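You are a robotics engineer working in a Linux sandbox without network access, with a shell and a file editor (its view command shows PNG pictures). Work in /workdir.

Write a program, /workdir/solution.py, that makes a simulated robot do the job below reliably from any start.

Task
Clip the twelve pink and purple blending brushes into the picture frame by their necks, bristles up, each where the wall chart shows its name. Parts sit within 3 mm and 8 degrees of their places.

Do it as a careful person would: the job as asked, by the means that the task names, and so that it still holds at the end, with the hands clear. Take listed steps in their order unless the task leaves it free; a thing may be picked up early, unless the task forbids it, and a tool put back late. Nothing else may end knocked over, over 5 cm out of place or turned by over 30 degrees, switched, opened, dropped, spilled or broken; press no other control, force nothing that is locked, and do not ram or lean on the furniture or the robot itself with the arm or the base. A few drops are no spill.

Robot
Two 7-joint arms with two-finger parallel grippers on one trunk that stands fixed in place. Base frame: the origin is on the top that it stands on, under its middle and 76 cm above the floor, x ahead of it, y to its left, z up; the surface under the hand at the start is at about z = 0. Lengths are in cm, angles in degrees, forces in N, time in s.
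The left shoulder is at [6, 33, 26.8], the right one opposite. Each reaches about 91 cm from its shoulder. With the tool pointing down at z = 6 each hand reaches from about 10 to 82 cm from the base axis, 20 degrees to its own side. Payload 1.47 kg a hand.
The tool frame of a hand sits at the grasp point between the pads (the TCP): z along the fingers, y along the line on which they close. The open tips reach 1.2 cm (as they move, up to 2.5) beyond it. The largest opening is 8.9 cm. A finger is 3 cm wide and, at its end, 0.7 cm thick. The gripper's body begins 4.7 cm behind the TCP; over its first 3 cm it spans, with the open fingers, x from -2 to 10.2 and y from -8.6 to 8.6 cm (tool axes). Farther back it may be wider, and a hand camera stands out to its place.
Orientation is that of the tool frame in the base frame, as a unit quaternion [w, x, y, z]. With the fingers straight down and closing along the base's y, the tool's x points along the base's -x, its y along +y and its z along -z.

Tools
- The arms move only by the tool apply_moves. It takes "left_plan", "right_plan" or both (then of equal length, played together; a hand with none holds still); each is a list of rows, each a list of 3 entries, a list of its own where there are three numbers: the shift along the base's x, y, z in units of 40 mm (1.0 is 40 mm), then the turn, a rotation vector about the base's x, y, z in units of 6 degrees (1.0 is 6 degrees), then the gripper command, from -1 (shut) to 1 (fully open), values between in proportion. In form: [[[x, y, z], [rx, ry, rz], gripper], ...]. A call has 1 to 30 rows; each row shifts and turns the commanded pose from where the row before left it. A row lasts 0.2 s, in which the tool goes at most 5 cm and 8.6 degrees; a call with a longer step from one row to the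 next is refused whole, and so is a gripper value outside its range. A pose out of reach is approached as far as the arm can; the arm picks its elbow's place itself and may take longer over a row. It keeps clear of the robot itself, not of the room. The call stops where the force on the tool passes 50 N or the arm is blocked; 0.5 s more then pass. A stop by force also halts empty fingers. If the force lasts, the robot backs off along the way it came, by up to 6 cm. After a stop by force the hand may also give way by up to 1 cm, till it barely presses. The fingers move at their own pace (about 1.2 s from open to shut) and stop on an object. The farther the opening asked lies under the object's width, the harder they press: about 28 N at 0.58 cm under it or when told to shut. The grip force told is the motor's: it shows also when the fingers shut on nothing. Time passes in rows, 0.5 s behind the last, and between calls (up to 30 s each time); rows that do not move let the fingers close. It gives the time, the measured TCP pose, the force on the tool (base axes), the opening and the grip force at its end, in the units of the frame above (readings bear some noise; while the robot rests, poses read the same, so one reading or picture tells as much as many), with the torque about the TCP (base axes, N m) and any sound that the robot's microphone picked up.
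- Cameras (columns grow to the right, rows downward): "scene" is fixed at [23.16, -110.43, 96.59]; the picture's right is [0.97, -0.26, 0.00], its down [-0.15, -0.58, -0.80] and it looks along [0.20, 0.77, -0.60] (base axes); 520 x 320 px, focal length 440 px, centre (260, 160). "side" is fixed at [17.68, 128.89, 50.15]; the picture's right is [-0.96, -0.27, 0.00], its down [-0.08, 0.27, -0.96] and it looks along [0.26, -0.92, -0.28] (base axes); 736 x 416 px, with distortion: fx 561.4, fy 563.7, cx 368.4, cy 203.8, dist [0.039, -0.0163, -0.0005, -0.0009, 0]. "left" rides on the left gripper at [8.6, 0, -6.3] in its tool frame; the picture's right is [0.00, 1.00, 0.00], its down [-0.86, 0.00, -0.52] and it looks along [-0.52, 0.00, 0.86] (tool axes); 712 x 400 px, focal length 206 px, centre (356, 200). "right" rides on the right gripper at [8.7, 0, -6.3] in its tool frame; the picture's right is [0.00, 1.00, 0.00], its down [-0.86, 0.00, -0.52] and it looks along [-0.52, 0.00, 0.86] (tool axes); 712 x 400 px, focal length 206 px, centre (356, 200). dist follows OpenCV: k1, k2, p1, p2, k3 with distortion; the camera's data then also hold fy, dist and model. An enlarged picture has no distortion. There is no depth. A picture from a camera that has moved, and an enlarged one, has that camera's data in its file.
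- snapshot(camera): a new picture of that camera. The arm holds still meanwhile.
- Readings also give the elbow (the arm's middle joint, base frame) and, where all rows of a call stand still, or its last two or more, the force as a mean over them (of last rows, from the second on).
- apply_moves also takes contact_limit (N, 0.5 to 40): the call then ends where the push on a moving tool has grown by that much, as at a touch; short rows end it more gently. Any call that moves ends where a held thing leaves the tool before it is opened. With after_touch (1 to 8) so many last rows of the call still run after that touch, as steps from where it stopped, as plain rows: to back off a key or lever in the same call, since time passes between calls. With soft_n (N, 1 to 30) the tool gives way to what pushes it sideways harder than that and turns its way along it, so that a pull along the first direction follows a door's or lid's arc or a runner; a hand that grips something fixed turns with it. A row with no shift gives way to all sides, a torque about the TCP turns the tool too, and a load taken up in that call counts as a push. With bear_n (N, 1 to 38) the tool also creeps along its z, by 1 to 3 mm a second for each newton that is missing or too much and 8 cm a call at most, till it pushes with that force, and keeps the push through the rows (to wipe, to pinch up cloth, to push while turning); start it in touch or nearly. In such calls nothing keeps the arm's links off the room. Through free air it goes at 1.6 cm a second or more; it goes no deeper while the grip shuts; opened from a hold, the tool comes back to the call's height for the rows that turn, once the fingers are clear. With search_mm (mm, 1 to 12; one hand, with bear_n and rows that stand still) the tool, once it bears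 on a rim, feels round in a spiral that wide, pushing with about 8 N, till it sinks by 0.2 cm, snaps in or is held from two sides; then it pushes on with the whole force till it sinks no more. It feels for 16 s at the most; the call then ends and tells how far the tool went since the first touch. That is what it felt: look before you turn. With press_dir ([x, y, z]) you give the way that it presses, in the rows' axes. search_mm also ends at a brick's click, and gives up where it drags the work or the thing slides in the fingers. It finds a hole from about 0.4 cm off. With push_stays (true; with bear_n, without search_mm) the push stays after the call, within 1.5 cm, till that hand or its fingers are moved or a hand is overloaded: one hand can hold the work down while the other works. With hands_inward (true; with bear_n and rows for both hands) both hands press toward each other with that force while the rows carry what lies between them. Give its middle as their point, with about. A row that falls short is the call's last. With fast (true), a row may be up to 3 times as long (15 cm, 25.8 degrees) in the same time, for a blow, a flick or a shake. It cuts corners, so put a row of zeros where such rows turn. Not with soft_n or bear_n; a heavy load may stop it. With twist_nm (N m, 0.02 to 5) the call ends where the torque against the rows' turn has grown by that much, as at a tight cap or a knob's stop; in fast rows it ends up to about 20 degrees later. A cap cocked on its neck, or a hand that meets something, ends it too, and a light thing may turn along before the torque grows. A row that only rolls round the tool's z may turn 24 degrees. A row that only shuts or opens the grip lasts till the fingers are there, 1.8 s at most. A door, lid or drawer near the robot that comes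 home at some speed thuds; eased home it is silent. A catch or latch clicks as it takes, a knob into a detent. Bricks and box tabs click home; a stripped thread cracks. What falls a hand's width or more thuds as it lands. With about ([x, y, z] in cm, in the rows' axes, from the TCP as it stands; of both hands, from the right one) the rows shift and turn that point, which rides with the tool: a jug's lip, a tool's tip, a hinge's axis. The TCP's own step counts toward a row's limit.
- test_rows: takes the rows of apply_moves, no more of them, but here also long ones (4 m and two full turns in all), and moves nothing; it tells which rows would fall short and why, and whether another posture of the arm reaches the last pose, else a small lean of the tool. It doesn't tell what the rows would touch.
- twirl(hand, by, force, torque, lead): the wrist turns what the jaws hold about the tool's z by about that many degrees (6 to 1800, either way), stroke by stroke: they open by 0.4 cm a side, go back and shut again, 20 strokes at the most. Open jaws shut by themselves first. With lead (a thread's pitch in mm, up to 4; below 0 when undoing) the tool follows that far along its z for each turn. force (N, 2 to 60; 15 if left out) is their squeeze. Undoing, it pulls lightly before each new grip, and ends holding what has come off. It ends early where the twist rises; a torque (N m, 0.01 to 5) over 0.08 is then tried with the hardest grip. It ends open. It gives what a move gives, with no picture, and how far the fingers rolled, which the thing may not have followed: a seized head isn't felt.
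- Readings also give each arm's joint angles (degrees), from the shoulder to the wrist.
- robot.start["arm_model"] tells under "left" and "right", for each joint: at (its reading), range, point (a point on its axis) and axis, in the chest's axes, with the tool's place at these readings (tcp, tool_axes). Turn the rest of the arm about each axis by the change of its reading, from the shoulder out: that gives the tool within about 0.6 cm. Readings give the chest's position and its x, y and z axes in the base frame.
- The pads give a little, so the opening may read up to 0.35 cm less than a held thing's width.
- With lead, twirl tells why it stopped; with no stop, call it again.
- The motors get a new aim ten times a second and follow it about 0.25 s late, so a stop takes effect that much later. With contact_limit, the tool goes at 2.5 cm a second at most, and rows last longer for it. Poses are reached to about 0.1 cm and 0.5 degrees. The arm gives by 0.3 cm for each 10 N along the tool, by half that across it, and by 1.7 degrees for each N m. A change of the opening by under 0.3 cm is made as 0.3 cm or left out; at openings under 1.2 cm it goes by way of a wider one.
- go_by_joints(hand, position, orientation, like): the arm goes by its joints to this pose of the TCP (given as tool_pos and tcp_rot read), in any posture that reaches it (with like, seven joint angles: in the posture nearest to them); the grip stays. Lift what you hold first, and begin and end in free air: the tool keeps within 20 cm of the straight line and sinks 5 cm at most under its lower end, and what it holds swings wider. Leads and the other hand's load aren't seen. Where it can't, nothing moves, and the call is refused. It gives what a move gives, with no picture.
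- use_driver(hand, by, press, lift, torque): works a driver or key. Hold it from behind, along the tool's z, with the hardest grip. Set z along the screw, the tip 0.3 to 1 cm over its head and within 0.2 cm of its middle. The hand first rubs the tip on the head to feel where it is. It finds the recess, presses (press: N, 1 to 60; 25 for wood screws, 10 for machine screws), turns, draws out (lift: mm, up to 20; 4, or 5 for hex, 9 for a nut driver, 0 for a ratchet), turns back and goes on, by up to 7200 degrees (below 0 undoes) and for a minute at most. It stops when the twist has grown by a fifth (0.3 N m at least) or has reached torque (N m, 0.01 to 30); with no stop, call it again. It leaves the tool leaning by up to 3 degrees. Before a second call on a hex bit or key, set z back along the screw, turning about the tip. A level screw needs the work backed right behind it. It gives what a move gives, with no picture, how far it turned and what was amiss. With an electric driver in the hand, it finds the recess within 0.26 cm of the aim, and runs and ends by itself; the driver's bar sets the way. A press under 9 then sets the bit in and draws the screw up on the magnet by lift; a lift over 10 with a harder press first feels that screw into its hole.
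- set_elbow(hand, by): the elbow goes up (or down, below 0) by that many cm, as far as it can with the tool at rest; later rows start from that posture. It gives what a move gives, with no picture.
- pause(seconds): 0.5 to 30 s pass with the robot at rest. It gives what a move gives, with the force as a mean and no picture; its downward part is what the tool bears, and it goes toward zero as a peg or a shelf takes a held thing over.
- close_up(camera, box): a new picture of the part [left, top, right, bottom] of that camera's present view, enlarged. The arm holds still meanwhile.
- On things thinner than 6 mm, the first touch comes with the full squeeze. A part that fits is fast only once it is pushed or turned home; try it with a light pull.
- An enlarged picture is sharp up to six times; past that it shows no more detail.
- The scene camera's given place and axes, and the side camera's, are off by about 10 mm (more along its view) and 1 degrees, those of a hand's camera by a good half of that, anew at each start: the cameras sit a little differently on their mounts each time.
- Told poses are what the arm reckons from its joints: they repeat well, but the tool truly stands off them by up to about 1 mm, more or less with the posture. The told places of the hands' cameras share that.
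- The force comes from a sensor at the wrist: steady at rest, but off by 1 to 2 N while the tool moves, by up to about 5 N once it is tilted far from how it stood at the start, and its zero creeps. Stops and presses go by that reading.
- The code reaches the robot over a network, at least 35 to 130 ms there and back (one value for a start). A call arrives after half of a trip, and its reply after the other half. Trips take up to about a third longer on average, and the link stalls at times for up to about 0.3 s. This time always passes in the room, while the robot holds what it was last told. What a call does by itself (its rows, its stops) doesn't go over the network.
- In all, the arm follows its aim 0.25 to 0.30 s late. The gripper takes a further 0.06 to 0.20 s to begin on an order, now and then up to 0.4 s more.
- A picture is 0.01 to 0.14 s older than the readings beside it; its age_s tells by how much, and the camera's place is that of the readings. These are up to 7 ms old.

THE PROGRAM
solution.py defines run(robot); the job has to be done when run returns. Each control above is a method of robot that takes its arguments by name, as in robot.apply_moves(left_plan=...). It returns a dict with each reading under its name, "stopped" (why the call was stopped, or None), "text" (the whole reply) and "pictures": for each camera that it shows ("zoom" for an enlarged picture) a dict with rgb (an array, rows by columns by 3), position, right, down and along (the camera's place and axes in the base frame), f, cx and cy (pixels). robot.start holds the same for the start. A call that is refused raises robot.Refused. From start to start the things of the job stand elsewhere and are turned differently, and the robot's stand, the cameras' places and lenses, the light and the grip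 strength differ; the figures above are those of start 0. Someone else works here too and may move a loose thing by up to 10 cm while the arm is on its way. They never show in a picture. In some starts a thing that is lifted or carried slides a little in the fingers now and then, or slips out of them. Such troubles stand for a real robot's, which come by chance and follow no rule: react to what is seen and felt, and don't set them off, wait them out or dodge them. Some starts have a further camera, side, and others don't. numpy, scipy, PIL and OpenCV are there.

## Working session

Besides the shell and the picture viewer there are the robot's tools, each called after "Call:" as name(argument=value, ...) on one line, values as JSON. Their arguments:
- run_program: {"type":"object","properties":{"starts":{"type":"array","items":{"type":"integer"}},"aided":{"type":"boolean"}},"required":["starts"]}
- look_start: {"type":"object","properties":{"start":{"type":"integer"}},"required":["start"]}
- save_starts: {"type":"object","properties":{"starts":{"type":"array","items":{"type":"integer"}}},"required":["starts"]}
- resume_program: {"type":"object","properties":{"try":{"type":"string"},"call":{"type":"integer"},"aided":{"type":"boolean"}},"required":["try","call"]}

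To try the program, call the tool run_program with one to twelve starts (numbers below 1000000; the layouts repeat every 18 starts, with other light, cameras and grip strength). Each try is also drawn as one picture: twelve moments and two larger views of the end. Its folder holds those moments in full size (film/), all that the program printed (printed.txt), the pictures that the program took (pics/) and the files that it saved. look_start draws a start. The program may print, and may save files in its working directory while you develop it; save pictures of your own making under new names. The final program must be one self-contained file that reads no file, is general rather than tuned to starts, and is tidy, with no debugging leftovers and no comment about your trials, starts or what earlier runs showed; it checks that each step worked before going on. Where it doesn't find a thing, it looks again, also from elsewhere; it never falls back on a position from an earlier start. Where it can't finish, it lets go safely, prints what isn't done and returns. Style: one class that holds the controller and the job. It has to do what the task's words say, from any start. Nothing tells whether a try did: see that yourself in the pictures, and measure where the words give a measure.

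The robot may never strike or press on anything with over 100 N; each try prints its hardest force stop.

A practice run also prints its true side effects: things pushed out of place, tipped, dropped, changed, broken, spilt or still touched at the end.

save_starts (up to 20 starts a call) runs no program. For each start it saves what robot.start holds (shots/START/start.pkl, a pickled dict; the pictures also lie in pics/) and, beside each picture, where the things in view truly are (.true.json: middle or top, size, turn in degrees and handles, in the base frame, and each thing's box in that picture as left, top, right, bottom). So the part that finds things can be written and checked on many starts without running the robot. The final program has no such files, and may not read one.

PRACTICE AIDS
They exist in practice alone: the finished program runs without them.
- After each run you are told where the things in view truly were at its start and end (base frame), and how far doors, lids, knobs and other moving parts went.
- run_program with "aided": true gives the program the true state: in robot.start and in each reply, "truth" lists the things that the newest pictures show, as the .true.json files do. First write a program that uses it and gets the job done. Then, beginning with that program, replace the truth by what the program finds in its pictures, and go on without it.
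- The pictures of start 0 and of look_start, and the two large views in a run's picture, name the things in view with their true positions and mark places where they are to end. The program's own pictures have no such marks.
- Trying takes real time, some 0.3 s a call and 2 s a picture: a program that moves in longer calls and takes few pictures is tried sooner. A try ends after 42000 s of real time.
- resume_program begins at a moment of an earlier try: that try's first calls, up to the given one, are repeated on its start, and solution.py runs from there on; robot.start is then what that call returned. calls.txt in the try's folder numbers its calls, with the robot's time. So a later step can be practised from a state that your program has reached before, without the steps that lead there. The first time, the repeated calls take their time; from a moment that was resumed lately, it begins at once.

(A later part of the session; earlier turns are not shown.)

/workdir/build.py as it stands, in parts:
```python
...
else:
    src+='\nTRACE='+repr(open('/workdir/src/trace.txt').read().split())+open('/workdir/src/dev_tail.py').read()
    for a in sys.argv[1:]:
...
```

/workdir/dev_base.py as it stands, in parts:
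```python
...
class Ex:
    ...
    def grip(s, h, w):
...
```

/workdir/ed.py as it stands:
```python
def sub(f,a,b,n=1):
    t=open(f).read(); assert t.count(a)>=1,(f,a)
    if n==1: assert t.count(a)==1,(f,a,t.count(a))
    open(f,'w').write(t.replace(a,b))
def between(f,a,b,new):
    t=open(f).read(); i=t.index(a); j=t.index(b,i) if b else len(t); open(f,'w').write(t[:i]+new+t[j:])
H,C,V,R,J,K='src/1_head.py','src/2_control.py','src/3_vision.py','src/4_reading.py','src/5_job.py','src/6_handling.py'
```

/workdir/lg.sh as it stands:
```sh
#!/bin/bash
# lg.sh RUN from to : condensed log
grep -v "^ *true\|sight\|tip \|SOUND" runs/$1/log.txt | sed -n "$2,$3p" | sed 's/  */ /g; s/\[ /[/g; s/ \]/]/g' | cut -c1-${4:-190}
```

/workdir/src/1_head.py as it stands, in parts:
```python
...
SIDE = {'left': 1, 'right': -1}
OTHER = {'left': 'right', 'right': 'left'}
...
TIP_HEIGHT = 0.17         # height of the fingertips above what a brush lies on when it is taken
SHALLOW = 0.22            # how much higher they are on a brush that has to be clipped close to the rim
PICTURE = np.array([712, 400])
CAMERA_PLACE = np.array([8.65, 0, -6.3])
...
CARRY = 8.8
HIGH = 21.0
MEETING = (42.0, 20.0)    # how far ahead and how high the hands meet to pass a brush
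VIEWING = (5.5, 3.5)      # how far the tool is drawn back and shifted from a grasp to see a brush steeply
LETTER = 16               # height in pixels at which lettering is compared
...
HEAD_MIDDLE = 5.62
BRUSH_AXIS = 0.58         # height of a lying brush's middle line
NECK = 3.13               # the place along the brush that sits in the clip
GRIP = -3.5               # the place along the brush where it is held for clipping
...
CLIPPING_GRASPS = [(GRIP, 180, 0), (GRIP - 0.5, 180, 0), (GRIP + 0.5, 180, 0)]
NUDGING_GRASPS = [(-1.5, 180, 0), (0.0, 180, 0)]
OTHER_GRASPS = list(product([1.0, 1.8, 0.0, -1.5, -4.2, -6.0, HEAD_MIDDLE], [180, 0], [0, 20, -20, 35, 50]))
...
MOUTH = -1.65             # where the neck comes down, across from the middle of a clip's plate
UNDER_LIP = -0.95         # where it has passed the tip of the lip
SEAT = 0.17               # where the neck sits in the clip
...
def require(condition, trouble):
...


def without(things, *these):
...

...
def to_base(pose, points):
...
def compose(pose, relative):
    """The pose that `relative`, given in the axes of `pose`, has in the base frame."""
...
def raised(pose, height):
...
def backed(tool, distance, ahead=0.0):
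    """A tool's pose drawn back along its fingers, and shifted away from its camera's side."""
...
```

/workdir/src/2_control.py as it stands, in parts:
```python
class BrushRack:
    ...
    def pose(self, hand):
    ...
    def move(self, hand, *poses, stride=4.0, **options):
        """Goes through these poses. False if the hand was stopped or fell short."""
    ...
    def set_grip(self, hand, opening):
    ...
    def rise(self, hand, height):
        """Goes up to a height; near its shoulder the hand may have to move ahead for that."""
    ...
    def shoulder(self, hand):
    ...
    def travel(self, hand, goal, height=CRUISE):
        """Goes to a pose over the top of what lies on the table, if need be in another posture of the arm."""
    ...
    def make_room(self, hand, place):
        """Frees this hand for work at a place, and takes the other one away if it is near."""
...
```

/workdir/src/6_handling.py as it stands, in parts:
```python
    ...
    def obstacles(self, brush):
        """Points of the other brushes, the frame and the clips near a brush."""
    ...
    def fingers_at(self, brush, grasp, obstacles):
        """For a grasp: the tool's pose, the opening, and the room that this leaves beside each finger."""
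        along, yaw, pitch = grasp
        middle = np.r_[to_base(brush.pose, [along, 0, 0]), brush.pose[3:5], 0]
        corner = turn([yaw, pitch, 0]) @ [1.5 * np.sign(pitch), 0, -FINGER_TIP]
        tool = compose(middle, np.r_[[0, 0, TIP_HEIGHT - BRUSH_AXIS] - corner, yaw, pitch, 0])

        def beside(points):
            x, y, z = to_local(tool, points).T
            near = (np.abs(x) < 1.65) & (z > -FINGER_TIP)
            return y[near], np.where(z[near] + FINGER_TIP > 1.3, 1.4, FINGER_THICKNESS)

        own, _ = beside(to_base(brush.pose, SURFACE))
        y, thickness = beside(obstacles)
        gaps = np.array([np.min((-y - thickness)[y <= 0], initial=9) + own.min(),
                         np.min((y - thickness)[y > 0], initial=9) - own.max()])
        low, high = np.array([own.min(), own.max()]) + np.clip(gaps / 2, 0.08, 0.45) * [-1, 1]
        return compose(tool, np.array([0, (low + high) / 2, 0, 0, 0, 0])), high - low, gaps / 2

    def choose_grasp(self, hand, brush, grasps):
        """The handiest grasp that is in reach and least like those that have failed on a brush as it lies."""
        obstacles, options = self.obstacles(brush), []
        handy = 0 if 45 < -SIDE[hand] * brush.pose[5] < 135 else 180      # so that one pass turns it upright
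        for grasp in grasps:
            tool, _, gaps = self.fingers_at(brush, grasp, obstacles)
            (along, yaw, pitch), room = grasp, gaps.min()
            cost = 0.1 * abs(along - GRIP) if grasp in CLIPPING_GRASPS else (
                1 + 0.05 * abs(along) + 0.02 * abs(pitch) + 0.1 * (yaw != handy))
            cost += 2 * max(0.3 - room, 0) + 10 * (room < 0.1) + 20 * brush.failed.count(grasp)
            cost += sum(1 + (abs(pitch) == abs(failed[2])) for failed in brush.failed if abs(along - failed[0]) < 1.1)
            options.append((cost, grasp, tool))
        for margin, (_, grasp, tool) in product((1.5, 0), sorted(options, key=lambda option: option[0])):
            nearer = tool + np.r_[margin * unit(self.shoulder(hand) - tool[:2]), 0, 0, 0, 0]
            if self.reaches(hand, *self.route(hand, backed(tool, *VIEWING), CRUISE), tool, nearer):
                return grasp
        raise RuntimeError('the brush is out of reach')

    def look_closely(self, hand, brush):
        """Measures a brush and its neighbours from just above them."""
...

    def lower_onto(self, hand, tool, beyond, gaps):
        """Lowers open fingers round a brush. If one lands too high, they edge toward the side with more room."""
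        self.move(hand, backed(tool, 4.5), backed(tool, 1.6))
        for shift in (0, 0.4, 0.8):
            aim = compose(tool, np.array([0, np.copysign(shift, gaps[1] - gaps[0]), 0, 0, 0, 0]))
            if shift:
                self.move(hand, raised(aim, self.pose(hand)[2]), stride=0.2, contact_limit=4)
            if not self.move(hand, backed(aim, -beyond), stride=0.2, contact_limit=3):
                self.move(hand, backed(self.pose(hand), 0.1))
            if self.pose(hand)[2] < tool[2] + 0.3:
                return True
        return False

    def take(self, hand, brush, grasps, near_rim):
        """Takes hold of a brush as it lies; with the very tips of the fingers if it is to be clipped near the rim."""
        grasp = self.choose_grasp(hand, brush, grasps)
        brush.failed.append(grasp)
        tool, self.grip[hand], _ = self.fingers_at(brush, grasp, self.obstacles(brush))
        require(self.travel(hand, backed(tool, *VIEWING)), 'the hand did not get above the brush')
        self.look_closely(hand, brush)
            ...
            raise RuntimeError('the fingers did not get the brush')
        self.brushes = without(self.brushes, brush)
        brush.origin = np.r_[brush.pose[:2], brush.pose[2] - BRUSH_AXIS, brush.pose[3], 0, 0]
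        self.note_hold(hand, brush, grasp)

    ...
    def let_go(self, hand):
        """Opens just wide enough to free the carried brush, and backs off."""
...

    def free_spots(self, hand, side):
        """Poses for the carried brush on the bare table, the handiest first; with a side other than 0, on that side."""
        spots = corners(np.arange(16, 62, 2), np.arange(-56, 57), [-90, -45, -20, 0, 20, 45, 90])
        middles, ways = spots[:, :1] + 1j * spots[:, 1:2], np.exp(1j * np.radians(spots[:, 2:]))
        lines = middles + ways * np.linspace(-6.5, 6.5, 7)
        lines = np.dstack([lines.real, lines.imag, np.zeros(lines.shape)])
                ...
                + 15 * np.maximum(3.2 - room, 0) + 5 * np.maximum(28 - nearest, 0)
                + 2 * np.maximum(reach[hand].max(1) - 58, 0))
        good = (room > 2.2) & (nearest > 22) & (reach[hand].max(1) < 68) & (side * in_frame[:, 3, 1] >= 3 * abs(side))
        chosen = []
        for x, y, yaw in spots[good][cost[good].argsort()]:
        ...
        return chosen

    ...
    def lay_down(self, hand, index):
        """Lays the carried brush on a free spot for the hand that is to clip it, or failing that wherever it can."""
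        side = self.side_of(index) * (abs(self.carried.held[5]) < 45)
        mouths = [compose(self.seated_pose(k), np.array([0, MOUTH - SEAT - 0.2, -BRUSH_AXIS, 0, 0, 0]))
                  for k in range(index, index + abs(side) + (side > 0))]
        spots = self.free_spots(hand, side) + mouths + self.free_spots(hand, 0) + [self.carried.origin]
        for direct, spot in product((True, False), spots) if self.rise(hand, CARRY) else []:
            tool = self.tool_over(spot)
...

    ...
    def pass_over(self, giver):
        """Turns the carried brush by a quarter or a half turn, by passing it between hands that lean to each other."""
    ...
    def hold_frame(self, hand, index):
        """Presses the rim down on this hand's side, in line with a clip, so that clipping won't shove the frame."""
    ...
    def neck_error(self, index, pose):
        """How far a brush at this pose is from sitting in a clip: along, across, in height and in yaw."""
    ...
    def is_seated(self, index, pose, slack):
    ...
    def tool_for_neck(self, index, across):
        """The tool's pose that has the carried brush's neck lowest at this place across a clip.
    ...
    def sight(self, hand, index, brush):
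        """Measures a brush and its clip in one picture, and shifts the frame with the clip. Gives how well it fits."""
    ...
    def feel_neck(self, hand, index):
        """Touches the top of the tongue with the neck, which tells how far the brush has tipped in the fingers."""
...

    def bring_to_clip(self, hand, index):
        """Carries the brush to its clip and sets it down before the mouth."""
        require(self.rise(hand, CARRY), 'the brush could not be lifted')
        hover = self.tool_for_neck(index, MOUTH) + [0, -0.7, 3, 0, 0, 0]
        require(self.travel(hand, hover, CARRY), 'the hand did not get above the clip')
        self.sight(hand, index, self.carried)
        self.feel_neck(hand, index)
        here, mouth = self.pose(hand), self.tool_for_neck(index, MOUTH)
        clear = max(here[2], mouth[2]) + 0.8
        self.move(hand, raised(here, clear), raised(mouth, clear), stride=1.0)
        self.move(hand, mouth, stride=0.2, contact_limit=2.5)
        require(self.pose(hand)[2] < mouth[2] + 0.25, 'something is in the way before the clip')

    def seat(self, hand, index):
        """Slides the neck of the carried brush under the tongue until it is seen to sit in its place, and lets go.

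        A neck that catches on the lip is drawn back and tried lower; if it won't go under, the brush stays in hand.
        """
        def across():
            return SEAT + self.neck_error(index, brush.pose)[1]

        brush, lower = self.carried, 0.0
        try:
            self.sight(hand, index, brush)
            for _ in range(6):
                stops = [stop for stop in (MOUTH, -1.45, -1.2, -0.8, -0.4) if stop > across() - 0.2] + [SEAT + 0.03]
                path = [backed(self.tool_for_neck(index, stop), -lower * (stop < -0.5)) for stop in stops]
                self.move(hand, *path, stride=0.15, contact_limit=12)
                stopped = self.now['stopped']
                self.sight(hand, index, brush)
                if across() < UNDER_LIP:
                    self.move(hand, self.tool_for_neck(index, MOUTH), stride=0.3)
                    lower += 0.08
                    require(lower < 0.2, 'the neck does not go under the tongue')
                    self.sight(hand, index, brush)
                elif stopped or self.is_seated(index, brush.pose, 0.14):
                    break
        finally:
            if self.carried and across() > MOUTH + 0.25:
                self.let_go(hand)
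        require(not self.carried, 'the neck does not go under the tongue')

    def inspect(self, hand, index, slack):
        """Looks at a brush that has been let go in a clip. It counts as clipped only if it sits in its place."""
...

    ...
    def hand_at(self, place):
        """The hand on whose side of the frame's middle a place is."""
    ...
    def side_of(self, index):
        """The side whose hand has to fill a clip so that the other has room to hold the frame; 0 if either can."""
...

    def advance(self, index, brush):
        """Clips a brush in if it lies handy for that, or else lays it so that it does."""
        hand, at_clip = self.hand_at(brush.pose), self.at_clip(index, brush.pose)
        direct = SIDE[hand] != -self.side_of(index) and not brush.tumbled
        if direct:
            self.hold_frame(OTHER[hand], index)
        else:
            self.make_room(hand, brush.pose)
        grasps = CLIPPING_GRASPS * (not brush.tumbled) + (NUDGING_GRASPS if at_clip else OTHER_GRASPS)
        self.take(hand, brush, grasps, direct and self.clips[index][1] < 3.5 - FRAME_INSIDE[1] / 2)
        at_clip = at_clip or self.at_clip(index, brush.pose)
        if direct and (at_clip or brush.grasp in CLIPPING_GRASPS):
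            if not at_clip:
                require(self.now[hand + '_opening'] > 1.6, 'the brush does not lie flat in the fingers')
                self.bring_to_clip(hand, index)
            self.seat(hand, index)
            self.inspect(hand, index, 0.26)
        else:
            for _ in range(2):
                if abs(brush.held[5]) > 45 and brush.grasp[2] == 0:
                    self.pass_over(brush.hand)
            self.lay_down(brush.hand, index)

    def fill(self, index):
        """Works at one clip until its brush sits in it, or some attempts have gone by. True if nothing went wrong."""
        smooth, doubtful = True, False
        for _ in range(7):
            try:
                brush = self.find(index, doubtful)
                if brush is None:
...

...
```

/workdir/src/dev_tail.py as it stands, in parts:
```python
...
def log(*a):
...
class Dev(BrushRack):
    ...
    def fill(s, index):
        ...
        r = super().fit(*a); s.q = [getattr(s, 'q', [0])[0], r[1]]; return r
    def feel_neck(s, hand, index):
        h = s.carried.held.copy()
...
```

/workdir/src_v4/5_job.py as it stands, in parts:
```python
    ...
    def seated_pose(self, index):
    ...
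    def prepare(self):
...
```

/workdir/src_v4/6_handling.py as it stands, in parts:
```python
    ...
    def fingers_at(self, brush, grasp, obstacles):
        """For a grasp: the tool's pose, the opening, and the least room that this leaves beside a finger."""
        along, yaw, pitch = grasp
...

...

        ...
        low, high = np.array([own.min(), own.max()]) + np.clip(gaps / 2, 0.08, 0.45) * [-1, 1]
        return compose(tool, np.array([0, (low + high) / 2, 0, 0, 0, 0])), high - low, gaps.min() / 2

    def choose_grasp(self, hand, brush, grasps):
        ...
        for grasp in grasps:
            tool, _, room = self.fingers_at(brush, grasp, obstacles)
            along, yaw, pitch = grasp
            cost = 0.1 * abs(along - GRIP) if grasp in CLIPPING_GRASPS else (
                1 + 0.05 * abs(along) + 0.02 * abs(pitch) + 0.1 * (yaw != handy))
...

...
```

```bash
cd /workdir; grep -n -B7 -A3 "clip is not where" runs/024_start137/log.txt runs/024_start131/log.txt | sed 's/  */ /g; s/\[ /[/g; s/ \]/]/g; s/runs.024_//' | cut -c1-210 | grep -v SOUND; cat runs/0[12][0-9]*/log.txt | grep "sight \[" | sed 's/.* q \[//; s/\]//' | awk '{print $1}' | sort -n | awk '{a[NR]=$1} END {print NR, a[1],a[2],a[3],a[5],a[10],a[20],a[40],a[int(NR/2)]}'
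```

```text
start137/log.txt-127- 791s v126 take right [32.55 -11.08 1.48 -1.72 0. -0.] (-4.0, 180, 0) op 1.93 q 0.0
start137/log.txt-128- true take [32.7 -11. 2.1 -1. 0.] seen-true [-0.15 -0.08 0. -0.72]
start137/log.txt-129- SLIP 793.9 stopped in row 10 (right hand): the held thing left the tool; the commanded pose is now the measured one [35.45 13.41 4.15 -90.47 -12.99 0.54] [28.72 -12.03 4.33 179.24 0.63 8.3
start137/log.txt-130-unclip failed the brush slipped out of the fingers
start137/log.txt-131- 807s v129 take right [32.68 -11.89 1.48 5.16 -0. -0.] (0.0, 180, 0) op 1.4 q 0.57
start137/log.txt-132- true take [32.7 -11.8 2.1 6. 0.] seen-true [-0.02 -0.09 -0. -0.84]
start137/log.txt-133- let go right [32.67 -11.88 1.48 5.16 0.11 0.01] [27. -0. 11. 156. 0. 24. 33.]
start137/log.txt:134: 811s v130 TROUBLE the clip is not where it was
start137/log.txt-135- 822s v133 examine [32.67 -11.88] 14 []
start137/log.txt-136- 845s v136 examine [32.54 -11.92] 3 [([32.6, -11.9, 1.3, 5.3, 0.5, -7.1], 0.62)]
start137/log.txt-137- true exam [32.7 -11.8 2.1 6. 0.] seen-true [-0.13 -0.07 -0.22 -0.65]
--
start131/log.txt-35- true take [32.8 -34.3 1.2 -1. 0.] seen-true [0.04 -0.01 0. -0.38]
start131/log.txt-36- sight [-0.14 -2.61 3.18 0.48] frame+ [0.22 0.1] held [-3.47 -0.03 -2.33 -179.37 -0.18 -0.] op 1.92 F [0.6, -0.4, 0.6] Fh [-5.7, 1.6, 21.0] q [0.65 0.27]
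start131/log.txt-37- true [52.4 -18.8 5.2 0. 16.] seen-true [0.13 0.05 0.06 0.43]
start131/log.txt-38- tip -1.5 F [0.6, -0.1, 0.8] tool [49.19 -16.35 4.02 179.54 -0.34 0.] q [6. 18. 14. 130. -8. 34. 27.]
start131/log.txt-39- sight [-0.02 -1.73 0.31 0.46] frame+ [-0.02 0.] held [-3.47 -0.04 -2.24 -178.68 -1.88 -0.02] op 1.89 F [0.5, -0.4, 0.6] Fh [-5.5, 1.5, 20.6] q [0.63 0.4]
start131/log.txt-40- true [52.5 -17.8 2.5 1. 15.] seen-true [0.12 -0.07 -0.11 -0.59]
start131/log.txt-41- let go right [52.73 -16.24 1.69 0.18 -0.5 -0.12] [6. 18. 15. 128. -7. 35. 27.]
start131/log.txt:42: 258s v59 TROUBLE the clip is not where it was
start131/log.txt-43- 268s v62 examine [52.73 -16.24] 14 [([52.6, -17.0, 1.8, 0.9, -1.2, 68.2], 0.59)]
start131/log.txt-44- 291s v65 examine [52.63 -17.] 3 [([52.7, -17.0, 2.0, 0.8, -1.0, 80.8], 0.6)]
start131/log.txt-45- true exam [52.6 -17.6 2.1 1. 82.] seen-true [0.08 0.01 -0.04 -0.22]
--
start131/log.txt-152- true exam [53.9 -17.2 2.1 6. 0.] seen-true [0.13 0.08 0.04 0.]
start131/log.txt-153-1034s [1413] v162 search(5, [53.99 -17.51]) -> B[53.94 -17.25 1.48 6.19 0. -0.]
start131/log.txt-154- 1065s v164 take right [53.93 -17.08 1.48 5.73 -0. 0.] (0.0, 180, 0) op 1.43 q 0.58
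start131/log.txt-155- true take [53.9 -17.1 2.1 5. 0.] seen-true [0.03 0.02 -0. 0.73]
start131/log.txt-156- sight [0.56 1.1 -0. 4.14] frame+ [-0.38 -1.28] held [-0.12 0.04 -2.34 179.78 0.11 0.12] op 1.43 F [0.1, -0.4, 1.1] Fh [-6.1, 2.0, 20.7] q [0.29 0.51]
start131/log.txt-157- true [53.9 -17.1 2.1 5. 0.] seen-true [0.03 -0.02 -0. 0.51]
start131/log.txt-158- let go right [53.39 -17.89 1.53 1.73 -0. 0.] [-14. 26. 32. 122. -23. 38. 32.]
start131/log.txt:159: 1072s v166 TROUBLE the clip is not where it was
start131/log.txt-160- 1082s v169 examine [53.39 -17.89] 14 []
start131/log.txt-161- 1100s v172 examine [53.43 -17.82] 3 [([53.4, -17.8, 1.5, 4.9, 0.9, -11.0], 0.45)]
start131/log.txt-162- true exam [53.3 -17.8 2.1 5. 2.] seen-true [0.13 0.09 -0.02 -0.06]
--
start131/log.txt-210- 1397s v215 examine [53.59 -18.64] 14 []
start131/log.txt-211- 1418s v218 examine [53.71 -18.45] 3 [([53.7, -18.4, 1.5, 5.5, 1.2, -9.4], 0.47)]
start131/log.txt-212- true exam [53.6 -18.4 2.1 5. 0.] seen-true [0.08 0.06 0.01 0.5]
start131/log.txt-213-1424s [2017] v219 search(5, [53.59 -18.64]) -> B[53.79 -18.41 1.48 5.83 0. 0.]
start131/log.txt-214- 1457s v221 take right [53.51 -17.9 1.48 5.73 -0. 0.] (0.0, 180, 0) op 1.43 q 0.52
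start131/log.txt-215- true take [53.6 -18. 2.1 2. 0.] seen-true [-0.09 0.1 0. 3.73]
start131/log.txt-216- let go right [53.51 -17.9 1.45 5.73 -0. 0.] [-12. 26. 30. 121. -21. 38. 27.]
start131/log.txt:217: 1462s v222 TROUBLE the clip is not where it was
start131/log.txt-218- 1473s v225 examine [53.51 -17.9] 14 []
start131/log.txt-219- 1490s v228 examine [53.6 -18.08] 3 [([53.6, -18.1, 1.5, 2.2, 0.1, -1.4], 0.58)]
start131/log.txt-220- true exam [53.6 -18. 2.1 2. 0.] seen-true [0.04 -0.07 0.03 0.2]
1022 0.29 0.29 0.3 0.31 0.34 0.35 0.38 0.53
```

```bash
cd /workdir; cat > tmp/e3.py <<'EOF'
from ed import *
sub(H,"""SHALLOW = 0.22            # how much higher they are on a brush that has to be clipped close to the rim
""","""OVER_RIM = 0.75           # how much higher they stay on an upright head, so that they clear the frame's rim
""")
sub(H,"NUDGING_GRASPS = [(-1.5, 180, 0), (0.0, 180, 0)]","NUDGING_GRASPS = [(-1.5, 180, 0), (HEAD_MIDDLE, 0, 0)]")
sub(H,"HIGH = 21.0\n","HIGH = 21.0\nSPAN = 62.0               # how far from its shoulder a hand works with ease\n")
sub(K,'''"""For a grasp: the tool's pose, the opening, and the room that this leaves beside each finger."""''',
      '''"""For a grasp: the tool's pose, the opening, and the least room that this leaves beside a finger."""''')
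sub(K,"high - low, gaps / 2","high - low, gaps.min() / 2")
sub(K,"""        tool = compose(middle, np.r_[[0, 0, TIP_HEIGHT - BRUSH_AXIS] - corner, yaw, pitch, 0])
""","""        tips = TIP_HEIGHT - BRUSH_AXIS + OVER_RIM * (along > NECK and abs(brush.pose[5]) < 35)
        tool = compose(middle, np.r_[[0, 0, tips] - corner, yaw, pitch, 0])
""")
sub(K,"""            tool, _, gaps = self.fingers_at(brush, grasp, obstacles)
            (along, yaw, pitch), room = grasp, gaps.min()
""","""            tool, _, room = self.fingers_at(brush, grasp, obstacles)
            along, yaw, pitch = grasp
""")
sub(K,"""                return grasp
        raise RuntimeError('the brush is out of reach')
""","""                return grasp
        return None
""")
sub(K,'''"""The handiest grasp that is in reach and least like those that have failed on a brush as it lies."""''',
      '''"""The handiest grasp in reach that is least like those that have failed on a brush as it lies, or None."""''')
between(K,"    def lower_onto","        self.brushes = without(self.brushes, brush)\n        brush.origin",'''    def take(self, hand, brush, grasp):
        """Takes hold of a brush as it lies."""
        brush.failed.append(grasp)
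        tool, self.grip[hand], _ = self.fingers_at(brush, grasp, self.obstacles(brush))
        require(self.travel(hand, backed(tool, *VIEWING)), 'the hand did not get above the brush')
        self.look_closely(hand, brush)
        tool, opening, _ = self.fingers_at(brush, grasp, self.obstacles(brush))
        if abs(opening - self.grip[hand]) > 0.3:
            self.set_grip(hand, opening)
        self.move(hand, backed(tool, 4.5), backed(tool, 1.6))
        if not self.move(hand, backed(tool, -0.35 * brush.tumbled), stride=0.2, contact_limit=3):
            self.move(hand, backed(self.pose(hand), 0.1))
        too_high = 0.35 if brush.tumbled else 0.2
        if self.pose(hand)[2] > tool[2] + too_high or not 0.3 < self.set_grip(hand, 0) < 2.8:
            self.set_grip(hand, opening)
            self.move(hand, backed(tool, 4.5))
            raise RuntimeError('the fingers did not get the brush')
''')
sub(K,'''    def free_spots(self, hand, side):
        """Poses for the carried brush on the bare table, the handiest first; with a side other than 0, on that side."""''',
'''    def free_spots(self, hand, side):
        """Poses for the carried brush on the bare table, the handiest first.

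        With a side other than 0 they are in reach of the hand on that side, and if possible on that side of the frame.
        """''')
sub(K,"""                + 2 * np.maximum(reach[hand].max(1) - 58, 0))
        good = (room > 2.2) & (nearest > 22) & (reach[hand].max(1) < 68) & (side * in_frame[:, 3, 1] >= 3 * abs(side))
""","""                + 2 * np.maximum(reach[hand].max(1) - 58, 0) + 30 * (side * in_frame[:, 3, 1] < 3 * abs(side)))
        good = (room > 2.2) & (nearest > 22) & (reach[hand].max(1) < 68)
        if side:
            good &= reach['left' if side > 0 else 'right'][:, 0] < SPAN - 2
""")
sub(K,"""        mouths = [compose(self.seated_pose(k), np.array([0, MOUTH - SEAT - 0.2, -BRUSH_AXIS, 0, 0, 0]))
                  for k in range(index, index + abs(side) + (side > 0))]
        spots = self.free_spots(hand, side) + mouths + self.free_spots(hand, 0) + [self.carried.origin]
""","""        spots = self.free_spots(hand, side) + self.free_spots(hand, 0) + [self.carried.origin]
""")
between(K,"    def bring_to_clip","    def inspect",'''    def bring_to_clip(self, hand, index):
        """Carries the brush to its clip, and holds it just over the place before the mouth."""
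        require(self.now[hand + '_opening'] > 1.6, 'the brush does not lie flat in the fingers')
        require(self.rise(hand, CARRY), 'the brush could not be lifted')
        self.hold_frame(OTHER[hand], index)
        hover = self.tool_for_neck(index, MOUTH) + [0, -0.7, 3, 0, 0, 0]
        require(self.travel(hand, hover, CARRY), 'the hand did not get above the clip')
        self.sight(hand, index, self.carried)
        self.feel_neck(hand, index)
        here, mouth = self.pose(hand), self.tool_for_neck(index, MOUTH)
        clear = max(here[2], mouth[2]) + 0.8
        self.move(hand, raised(here, clear), raised(mouth, clear), stride=1.0)
        require(self.move(hand, raised(mouth, mouth[2] + 0.3), stride=0.3, contact_limit=2.5),
                'something is in the way before the clip')

    def across(self, index):
        """The place across a clip that the neck of the carried brush has reached."""
        return SEAT + self.neck_error(index, self.carried.pose)[1]

    def push_in(self, hand, index, lower=0.0):
        """Pushes the neck toward its seat, passing the lip this much lower than reckoned. False if it goes too hard."""
        stops = [stop for stop in (MOUTH, -1.45, -1.2, -0.8, -0.4) if stop > self.across(index) - 0.2] + [SEAT + 0.03]
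        path = [backed(self.tool_for_neck(index, stop), np.interp(stop, [-1.4, -0.4], [-lower, 0])) for stop in stops]
        self.move(hand, *path, stride=0.15, contact_limit=12)
        easy = not self.now['stopped'] and np.linalg.norm(self.now[hand + '_force'][:2]) < 11
        self.sight(hand, index, self.carried)
        return easy

    def pass_lip(self, hand, index):
        """Rests the brush before the mouth and pushes it in. If the neck catches on the lip, rests it more firmly."""
        for force in (2, 4, 6):
            mouth = self.tool_for_neck(index, MOUTH)
            self.move(hand, raised(mouth, mouth[2] - 0.35), stride=0.1, contact_limit=force)
            lower = mouth[2] - self.pose(hand)[2]
            self.sight(hand, index, self.carried)
            self.push_in(hand, index, lower + 0.03 * (force - 2))
            if self.across(index) > UNDER_LIP:
                return
            self.move(hand, self.tool_for_neck(index, MOUTH) + [0, 0, 0.1, 0, 0, 0], stride=0.3)
        raise RuntimeError('the neck does not go under the tongue')

    def seat(self, hand, index, at_clip):
        """Slides the neck of the carried brush under the tongue until it is seen to sit in its place, and lets go.

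        If that fails with the neck still clear of the clip, the brush stays in hand.
        """
        try:
            if at_clip:
                self.sight(hand, index, self.carried)
            if self.across(index) < UNDER_LIP:
                self.move(hand, self.tool_for_neck(index, MOUTH) + [0, 0, 0.3, 0, 0, 0], stride=0.3)
                self.pass_lip(hand, index)
            for _ in range(5):
                if self.is_seated(index, self.carried.pose, 0.14) or not self.push_in(hand, index):
                    break
        finally:
            if self.carried and self.across(index) > MOUTH + 0.25:
                self.let_go(hand)

''')
between(K,"    def advance","    def fill",'''    def advance(self, index, brush):
        """Clips a brush in if it lies handy for that, or else lays it so that it does."""
        nearer, at_clip = self.hand_at(brush.pose), self.at_clip(index, brush.pose)
        can_clip = {hand: SIDE[hand] != -self.side_of(index) and not brush.tumbled for hand in SIDE}
        within = {hand: np.linalg.norm(to_base(brush.pose, [GRIP, 0, 0])[:2] - self.shoulder(hand)) < SPAN
                  for hand in SIDE}
        grasps = CLIPPING_GRASPS * (not brush.tumbled) + (NUDGING_GRASPS if at_clip else OTHER_GRASPS)
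        for hand in sorted((nearer, OTHER[nearer]), key=lambda hand: not (can_clip[hand] and within[hand])):
            if can_clip[hand] and (hand == nearer or at_clip):
                self.hold_frame(OTHER[hand], index)
            else:
                self.make_room(hand, brush.pose)
            grasp = self.choose_grasp(hand, brush, grasps)
            if grasp:
                break
        require(grasp, 'the brush is out of reach')
        self.take(hand, brush, grasp)
        if can_clip[hand] and (at_clip or grasp in CLIPPING_GRASPS):
            if not at_clip:
                self.bring_to_clip(hand, index)
            self.seat(hand, index, at_clip)
            self.inspect(hand, index, 0.26)
        else:
            for _ in range(2):
                if abs(brush.held[5]) > 45 and brush.grasp[2] == 0:
                    self.pass_over(brush.hand)
            self.lay_down(brush.hand, index)

''')
EOF
python tmp/e3.py; python build.py; grep -n "def seat" -A22 src/6_handling.py | head -5
```

```text
1656 lines
missing: set()
undefined __class__ g
321:    def seat(self, hand, index, at_clip):
322-        """Slides the neck of the carried brush under the tongue until it is seen to sit in its place, and lets go.
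323-
324-        If that fails with the neck still clear of the clip, the brush stays in hand.
325-        """
```

```bash
cd /workdir; cat > tmp/e4.py <<'EOF'
from ed import *
sub(K,"""        too_high = 0.35 if brush.tumbled else 0.2
        if self.pose(hand)[2] > tool[2] + too_high or not""","""        if self.pose(hand)[2] > tool[2] + 0.25 + 0.1 * brush.tumbled or not""")
sub(K,"""        require(self.move(hand, raised(mouth, mouth[2] + 0.3), stride=0.3, contact_limit=2.5),
                'something is in the way before the clip')
""","")
between(K,"        for force in (2, 4, 6):","    def seat(",'''        for force in (2, 4, 6):
            mouth = self.tool_for_neck(index, MOUTH)
            self.move(hand, raised(mouth, mouth[2] + 0.25), stride=0.3, contact_limit=4)
            self.move(hand, raised(mouth, mouth[2] - 0.35), stride=0.1, contact_limit=force)
            lower = mouth[2] - self.pose(hand)[2]
            require(lower > -0.25, 'something is in the way before the clip')
            self.sight(hand, index, self.carried)
            self.push_in(hand, index, lower + 0.03 * (force - 2))
            if self.across(index) > UNDER_LIP:
                return
        self.move(hand, self.tool_for_neck(index, MOUTH), stride=0.3)
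        raise RuntimeError('the neck does not go under the tongue')

''')
sub(K,"""                self.move(hand, self.tool_for_neck(index, MOUTH) + [0, 0, 0.3, 0, 0, 0], stride=0.3)
""","")
sub('src/dev_tail.py',"    def feel_neck(s,","""    def push_in(s, hand, index, lower=0.0):
        log('      push', round(lower, 2), 'F', s.now[hand + '_force']); return super().push_in(hand, index, lower)
    def feel_neck(s,""")
EOF
python tmp/e4.py
cat > tmp/sixth.py <<'EOF'

def _job(s):
    s.prepare()
    for index in (4, 10): s.fill(index)
    for index, n in ((5, 7), (11, 3)):
        for k in range(n):
            s.fill(index)
            if index not in s.clipped: break
            if k == n - 1: break
            brush = s.last_seen[index]; s.clipped.discard(index); s.brushes.append(brush); brush.failed = []
            log('   UNCLIP')
            try:
                s.hold_frame('left', index)
                s.take('right', brush, CLIPPING_GRASPS[0])
                s.move('right', *[s.tool_for_neck(index, a) for a in (-0.4, -0.8, -1.2, -1.45, MOUTH, MOUTH - 0.2)], stride=0.2)
                s.move('right', s.tool_for_neck(index, MOUTH - 0.2), stride=0.2)
                if k % 3 == 1: s.let_go('right'); log('   LEFT AT MOUTH')
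                else: s.lay_down('right', index)
            except RuntimeError as e: log('unclip failed', e)
Dev.do_job = _job
Dev.patience = 9
EOF
python build.py tmp/sixth.py; sed -i 's/sight\\|tip /sight\\|push \\|tip /' lg.sh; cat lg.sh
```

```text
1678 lines
missing: set()
undefined __class__ g
#!/bin/bash
# lg.sh RUN from to : condensed log
grep -v "^ *true\|sight\|push \|tip \|SOUND" runs/$1/log.txt | sed -n "$2,$3p" | sed 's/  */ /g; s/\[ /[/g; s/ \]/]/g' | cut -c1-${4:-190}
```

Call:
run_program(starts=[131,137], aided=true)

```text
start 131: the program ran to its end; ended at 992 s after 685 calls; force stops 1, the hardest at 50 N; side effects: none; picture: runs/025_start131/film.png
truly, at the start (base frame, cm): blending brush middle [37.4, 25.5, 1.2], turned -1.0 degrees; blending brush middle [37.8, 21.9, 1.2], turned 8.0 degrees; blending brush middle [36.6, 17.6, 1.2], turned -11.0 degrees; blending brush middle [32.5, -27.9, 1.2], turned 9.0 degrees; blending brush middle [33.7, -31.0, 1.2], turned -5.0 degrees; blending brush middle [32.8, -34.4, 1.2], turned -1.0 degrees; blending brush middle [20.3, 24.0, 1.2], turned -107.0 degrees; blending brush middle [18.6, -38.2, 1.2], turned -63.0 degrees; blending brush middle [32.9, -37.3, 1.2], turned 0.0 degrees; blending brush middle [32.9, -40.3, 1.2], turned 5.0 degrees; blending brush middle [40.3, -47.4, 1.2], turned 5.0 degrees; blending brush middle [32.2, -42.9, 1.2], turned 4.0 degrees; first lower clip tongue middle [40.4, 3.4, 1.6], turned to -0.0 degrees (shut 0.0, open 28.0); second lower clip tongue middle [40.5, -0.5, 1.6], turned to -0.0 degrees (shut 0.0, open 28.0); first upper clip tongue middle [55.7, 4.4, 1.6], turned to -0.0 degrees (shut 0.0, open 28.0); second upper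 clip tongue middle [55.7, -0.1, 1.6], turned to -0.0 degrees (shut 0.0, open 28.0)
truly, at the end (base frame, cm): blending brush middle [37.4, 25.5, 1.2], turned -1.0 degrees; blending brush middle [37.8, 21.9, 1.2], turned 8.0 degrees; blending brush middle [36.6, 17.6, 1.2], turned -11.0 degrees; blending brush middle [32.0, -32.2, 1.1], turned 164.0 degrees; blending brush middle [52.9, -15.3, 2.1], turned -2.0 degrees; blending brush middle [52.5, -19.6, 2.1], turned 3.0 degrees; blending brush middle [20.3, 24.0, 1.2], turned -107.0 degrees; blending brush middle [18.6, -38.2, 1.2], turned -63.0 degrees; blending brush middle [31.9, -38.9, 1.2], turned 11.0 degrees; blending brush middle [32.8, -40.9, 1.2], turned 9.0 degrees; blending brush middle [37.6, -14.2, 2.1], turned -1.0 degrees; blending brush middle [37.2, -17.8, 2.1], turned -3.0 degrees; blank card middle [30.0, 41.5, 0.0], turned -86.0 degrees; label strip middle [31.2, -55.6, 0.1], its own corners [[29.1, -52.5, 0.1], [32.5, -59.1, 0.1], [33.3, -58.7, 0.1], [29.9, -52.1, 0.1]], 100% lying open; label strip middle [25.2, -54.1, 0.1], its own corners [[25.3, -50.6, 0.2], [24.2, -57.5, 0.3], [25.1, -57.6, 0.3], [26.2, -50.7, 0.2]], 100% lying open; label strip middle [28.0, -56.3, 0.0], its own corners [[26.6, -52.8, 0.1], [28.5, -60.1, 0.1], [29.3, -59.8, 0.1], [27.5, -52.6, 0.1]], 100% lying open
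truly, parts that move: first lower clip tongue turns from 0 (shut) to 28 (open) degrees: -0 at the start, -0 to -0 on the way, -0 at the end; second lower clip tongue turns from 0 (shut) to 28 (open) degrees: -0 at the start, -0 to -0 on the way, -0 at the end; first upper clip tongue turns from 0 (shut) to 28 (open) degrees: -0 at the start, -0 to -0 on the way, -0 at the end; second upper clip tongue turns from 0 (shut) to 28 (open) degrees: -0 at the start, -0 to -0 on the way, -0 at the end; sixth lower clip tongue turns from 0 (shut) to 28 (open) degrees: -0 at the start, -0 to -0 on the way, -0 at the end; fifth lower clip tongue turns from 0 (shut) to 28 (open) degrees: -0 at the start, -0 to 1.8 on the way, -0 at the end; loose clip tongue turns from 0 (shut) to 28 (open) degrees: -0 at the start, -0 to -0 on the way, -0 at the end; fourth upper clip tongue turns from 0 (shut) to 28 (open) degrees: -0 at the start, -0 to -0 on the way, -0 at the end
Clip 6: the fingers did not get the brush.
Clip 6: the fingers did not get the brush.
Clip 6: the fingers did not get the brush.
Clip 6: the fingers did not get the brush.
Clip 6: the fingers did not get the brush.
Clip 6: the fingers did not get the brush.
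Clip 6: the fingers did not get the brush.
Not done: clips [1, 2, 3, 4, 6, 7, 8, 9, 10].
real 1618 clock 992.0 views 161 calls 517

start 137: the program ran to its end; ended at 1038 s after 675 calls; force stops 1, the hardest at 114 N; side effects: frame is still touched; picture: runs/025_start137/film.png
truly, at the start (base frame, cm): blending brush middle [32.4, 30.5, 1.2], turned -1.0 degrees; blending brush middle [32.8, 26.9, 1.2], turned 8.0 degrees; blending brush middle [31.6, 22.6, 1.2], turned -11.0 degrees; blending brush middle [27.5, -22.9, 1.2], turned 9.0 degrees; blending brush middle [28.7, -26.0, 1.2], turned -5.0 degrees; blending brush middle [27.8, -29.4, 1.2], turned -1.0 degrees; blending brush middle [17.8, 30.8, 1.2], turned -89.0 degrees; blending brush middle [15.1, -35.4, 1.2], turned -94.0 degrees; blending brush middle [27.6, -32.3, 1.2], turned 1.0 degrees; blending brush middle [27.9, -35.3, 1.2], turned 5.0 degrees; blending brush middle [29.3, -42.7, 1.2], turned 20.0 degrees; blending brush middle [27.2, -37.9, 1.2], turned 4.0 degrees; sixth upper clip tongue middle [50.7, -11.3, 1.6], turned to -0.0 degrees (shut 0.0, open 28.0); sixth lower clip tongue middle [35.4, -10.7, 1.6], turned to -0.0 degrees (shut 0.0, open 28.0); fifth upper clip tongue middle [50.9, -7.6, 1.6], turned to -0.0 degrees (shut 0.0, open 28.0); fifth lower clip tongue middle [35.7, -7.1, 1.6], turned to -0.0 degrees (shut 0.0, open 28.0)
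truly, at the end (base frame, cm): blending brush middle [32.4, 30.5, 1.2], turned -1.0 degrees; blending brush middle [32.8, 26.9, 1.2], turned 8.0 degrees; blending brush middle [31.6, 22.6, 1.2], turned -11.0 degrees; blending brush middle [27.5, -22.9, 1.2], turned 9.0 degrees; blending brush middle [47.8, -8.7, 2.1], turned -2.0 degrees; blending brush middle [47.3, -13.3, 2.1], turned 5.0 degrees; blending brush middle [17.8, 30.8, 1.2], turned -89.0 degrees; blending brush middle [15.1, -35.4, 1.2], turned -94.0 degrees; blending brush middle [27.6, -32.3, 1.2], turned 1.0 degrees; blending brush middle [27.9, -35.3, 1.2], turned 5.0 degrees; blending brush middle [32.5, -8.0, 2.1], turned -1.0 degrees; blending brush middle [27.2, -37.9, 1.2], turned 4.0 degrees; first upper clip tongue middle [51.1, 7.9, 1.6], turned to -0.0 degrees (shut 0.0, open 28.0); second upper clip tongue middle [51.0, 3.4, 1.6], turned to -0.0 degrees (shut 0.0, open 28.0); third upper clip tongue middle [50.9, -1.0, 1.6], turned to -0.0 degrees (shut 0.0, open 28.0); backing paper middle [49.3, 26.8, 0.1], its own corners [[48.9, 28.1, 0.1], [47.9, 26.9, 0.1], [49.8, 25.4, 0.1], [50.8, 26.6, 0.1]], 100% lying open
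truly, parts that move: sixth upper clip tongue turns from 0 (shut) to 28 (open) degrees: -0 at the start, -0 to 15.5 on the way, 3.5 at the end; sixth lower clip tongue turns from 0 (shut) to 28 (open) degrees: -0 at the start, -0 to -0 on the way, -0 at the end; fifth upper clip tongue turns from 0 (shut) to 28 (open) degrees: -0 at the start, -0 to -0 on the way, -0 at the end; fifth lower clip tongue turns from 0 (shut) to 28 (open) degrees: -0 at the start, -0 to -0 on the way, -0 at the end; loose clip tongue turns from 0 (shut) to 28 (open) degrees: -0 at the start, -0 to -0 on the way, -0 at the end; loose clip tongue turns from 0 (shut) to 28 (open) degrees: -0 at the start, -0 to -0 on the way, -0 at the end; loose clip tongue turns from 0 (shut) to 28 (open) degrees: -0 at the start, -0 to -0 on the way, -0 at the end; loose clip tongue turns from 0 (shut) to 28 (open) degrees: -0 at the start, -0 to -0 on the way, -0 at the end
Clip 6: the clip is not where it was.
Clip 6: something is in the way before the clip.
Clip 6: the fingers did not get the brush.
Clip 6: the fingers did not get the brush.
Clip 6: the fingers did not get the brush.
Clip 6: the fingers did not get the brush.
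Clip 6: the fingers did not get the brush.
Clip 6: the fingers did not get the brush.
Clip 6: the fingers did not get the brush.
Traceback (most recent call last):
  File "solution.py", line 1648, in run
    d.run()
    ~~~~~^^
  File "solution.py", line 1518, in run
    self.attempt('Stopped early', self.do_job)
    ~~~~~~~~~~~~^^^^^^^^^^^^^^^^^^^^^^^^^^^^^^
  File "solution.py", line 1513, in attempt
    step(*arguments, **options)
    ~~~~^^^^^^^^^^^^^^^^^^^^^^^
  File "solution.py", line 1664, in _job
    s.fill(index)
    ~~~~~~^^^^^^^
  File "solution.py", line 1595, in fill
    r = super().fill(index)
  File "solution.py", line 1468, in fill
    self.advance(index, brush)
    ~~~~~~~~~~~~^^^^^^^^^^^^^^
  File "solution.py", line 1590, in advance
    if getattr(s, 'troubles', 0) >= getattr(s, 'patience', 25): raise KeyError('too many troubles')
                                                                ^^^^^^^^^^^^^^^^^^^^^^^^^^^^^^^^^^^
KeyError: 'too many troubles'
real 1609 clock 1037.5 views 156 calls 499
```

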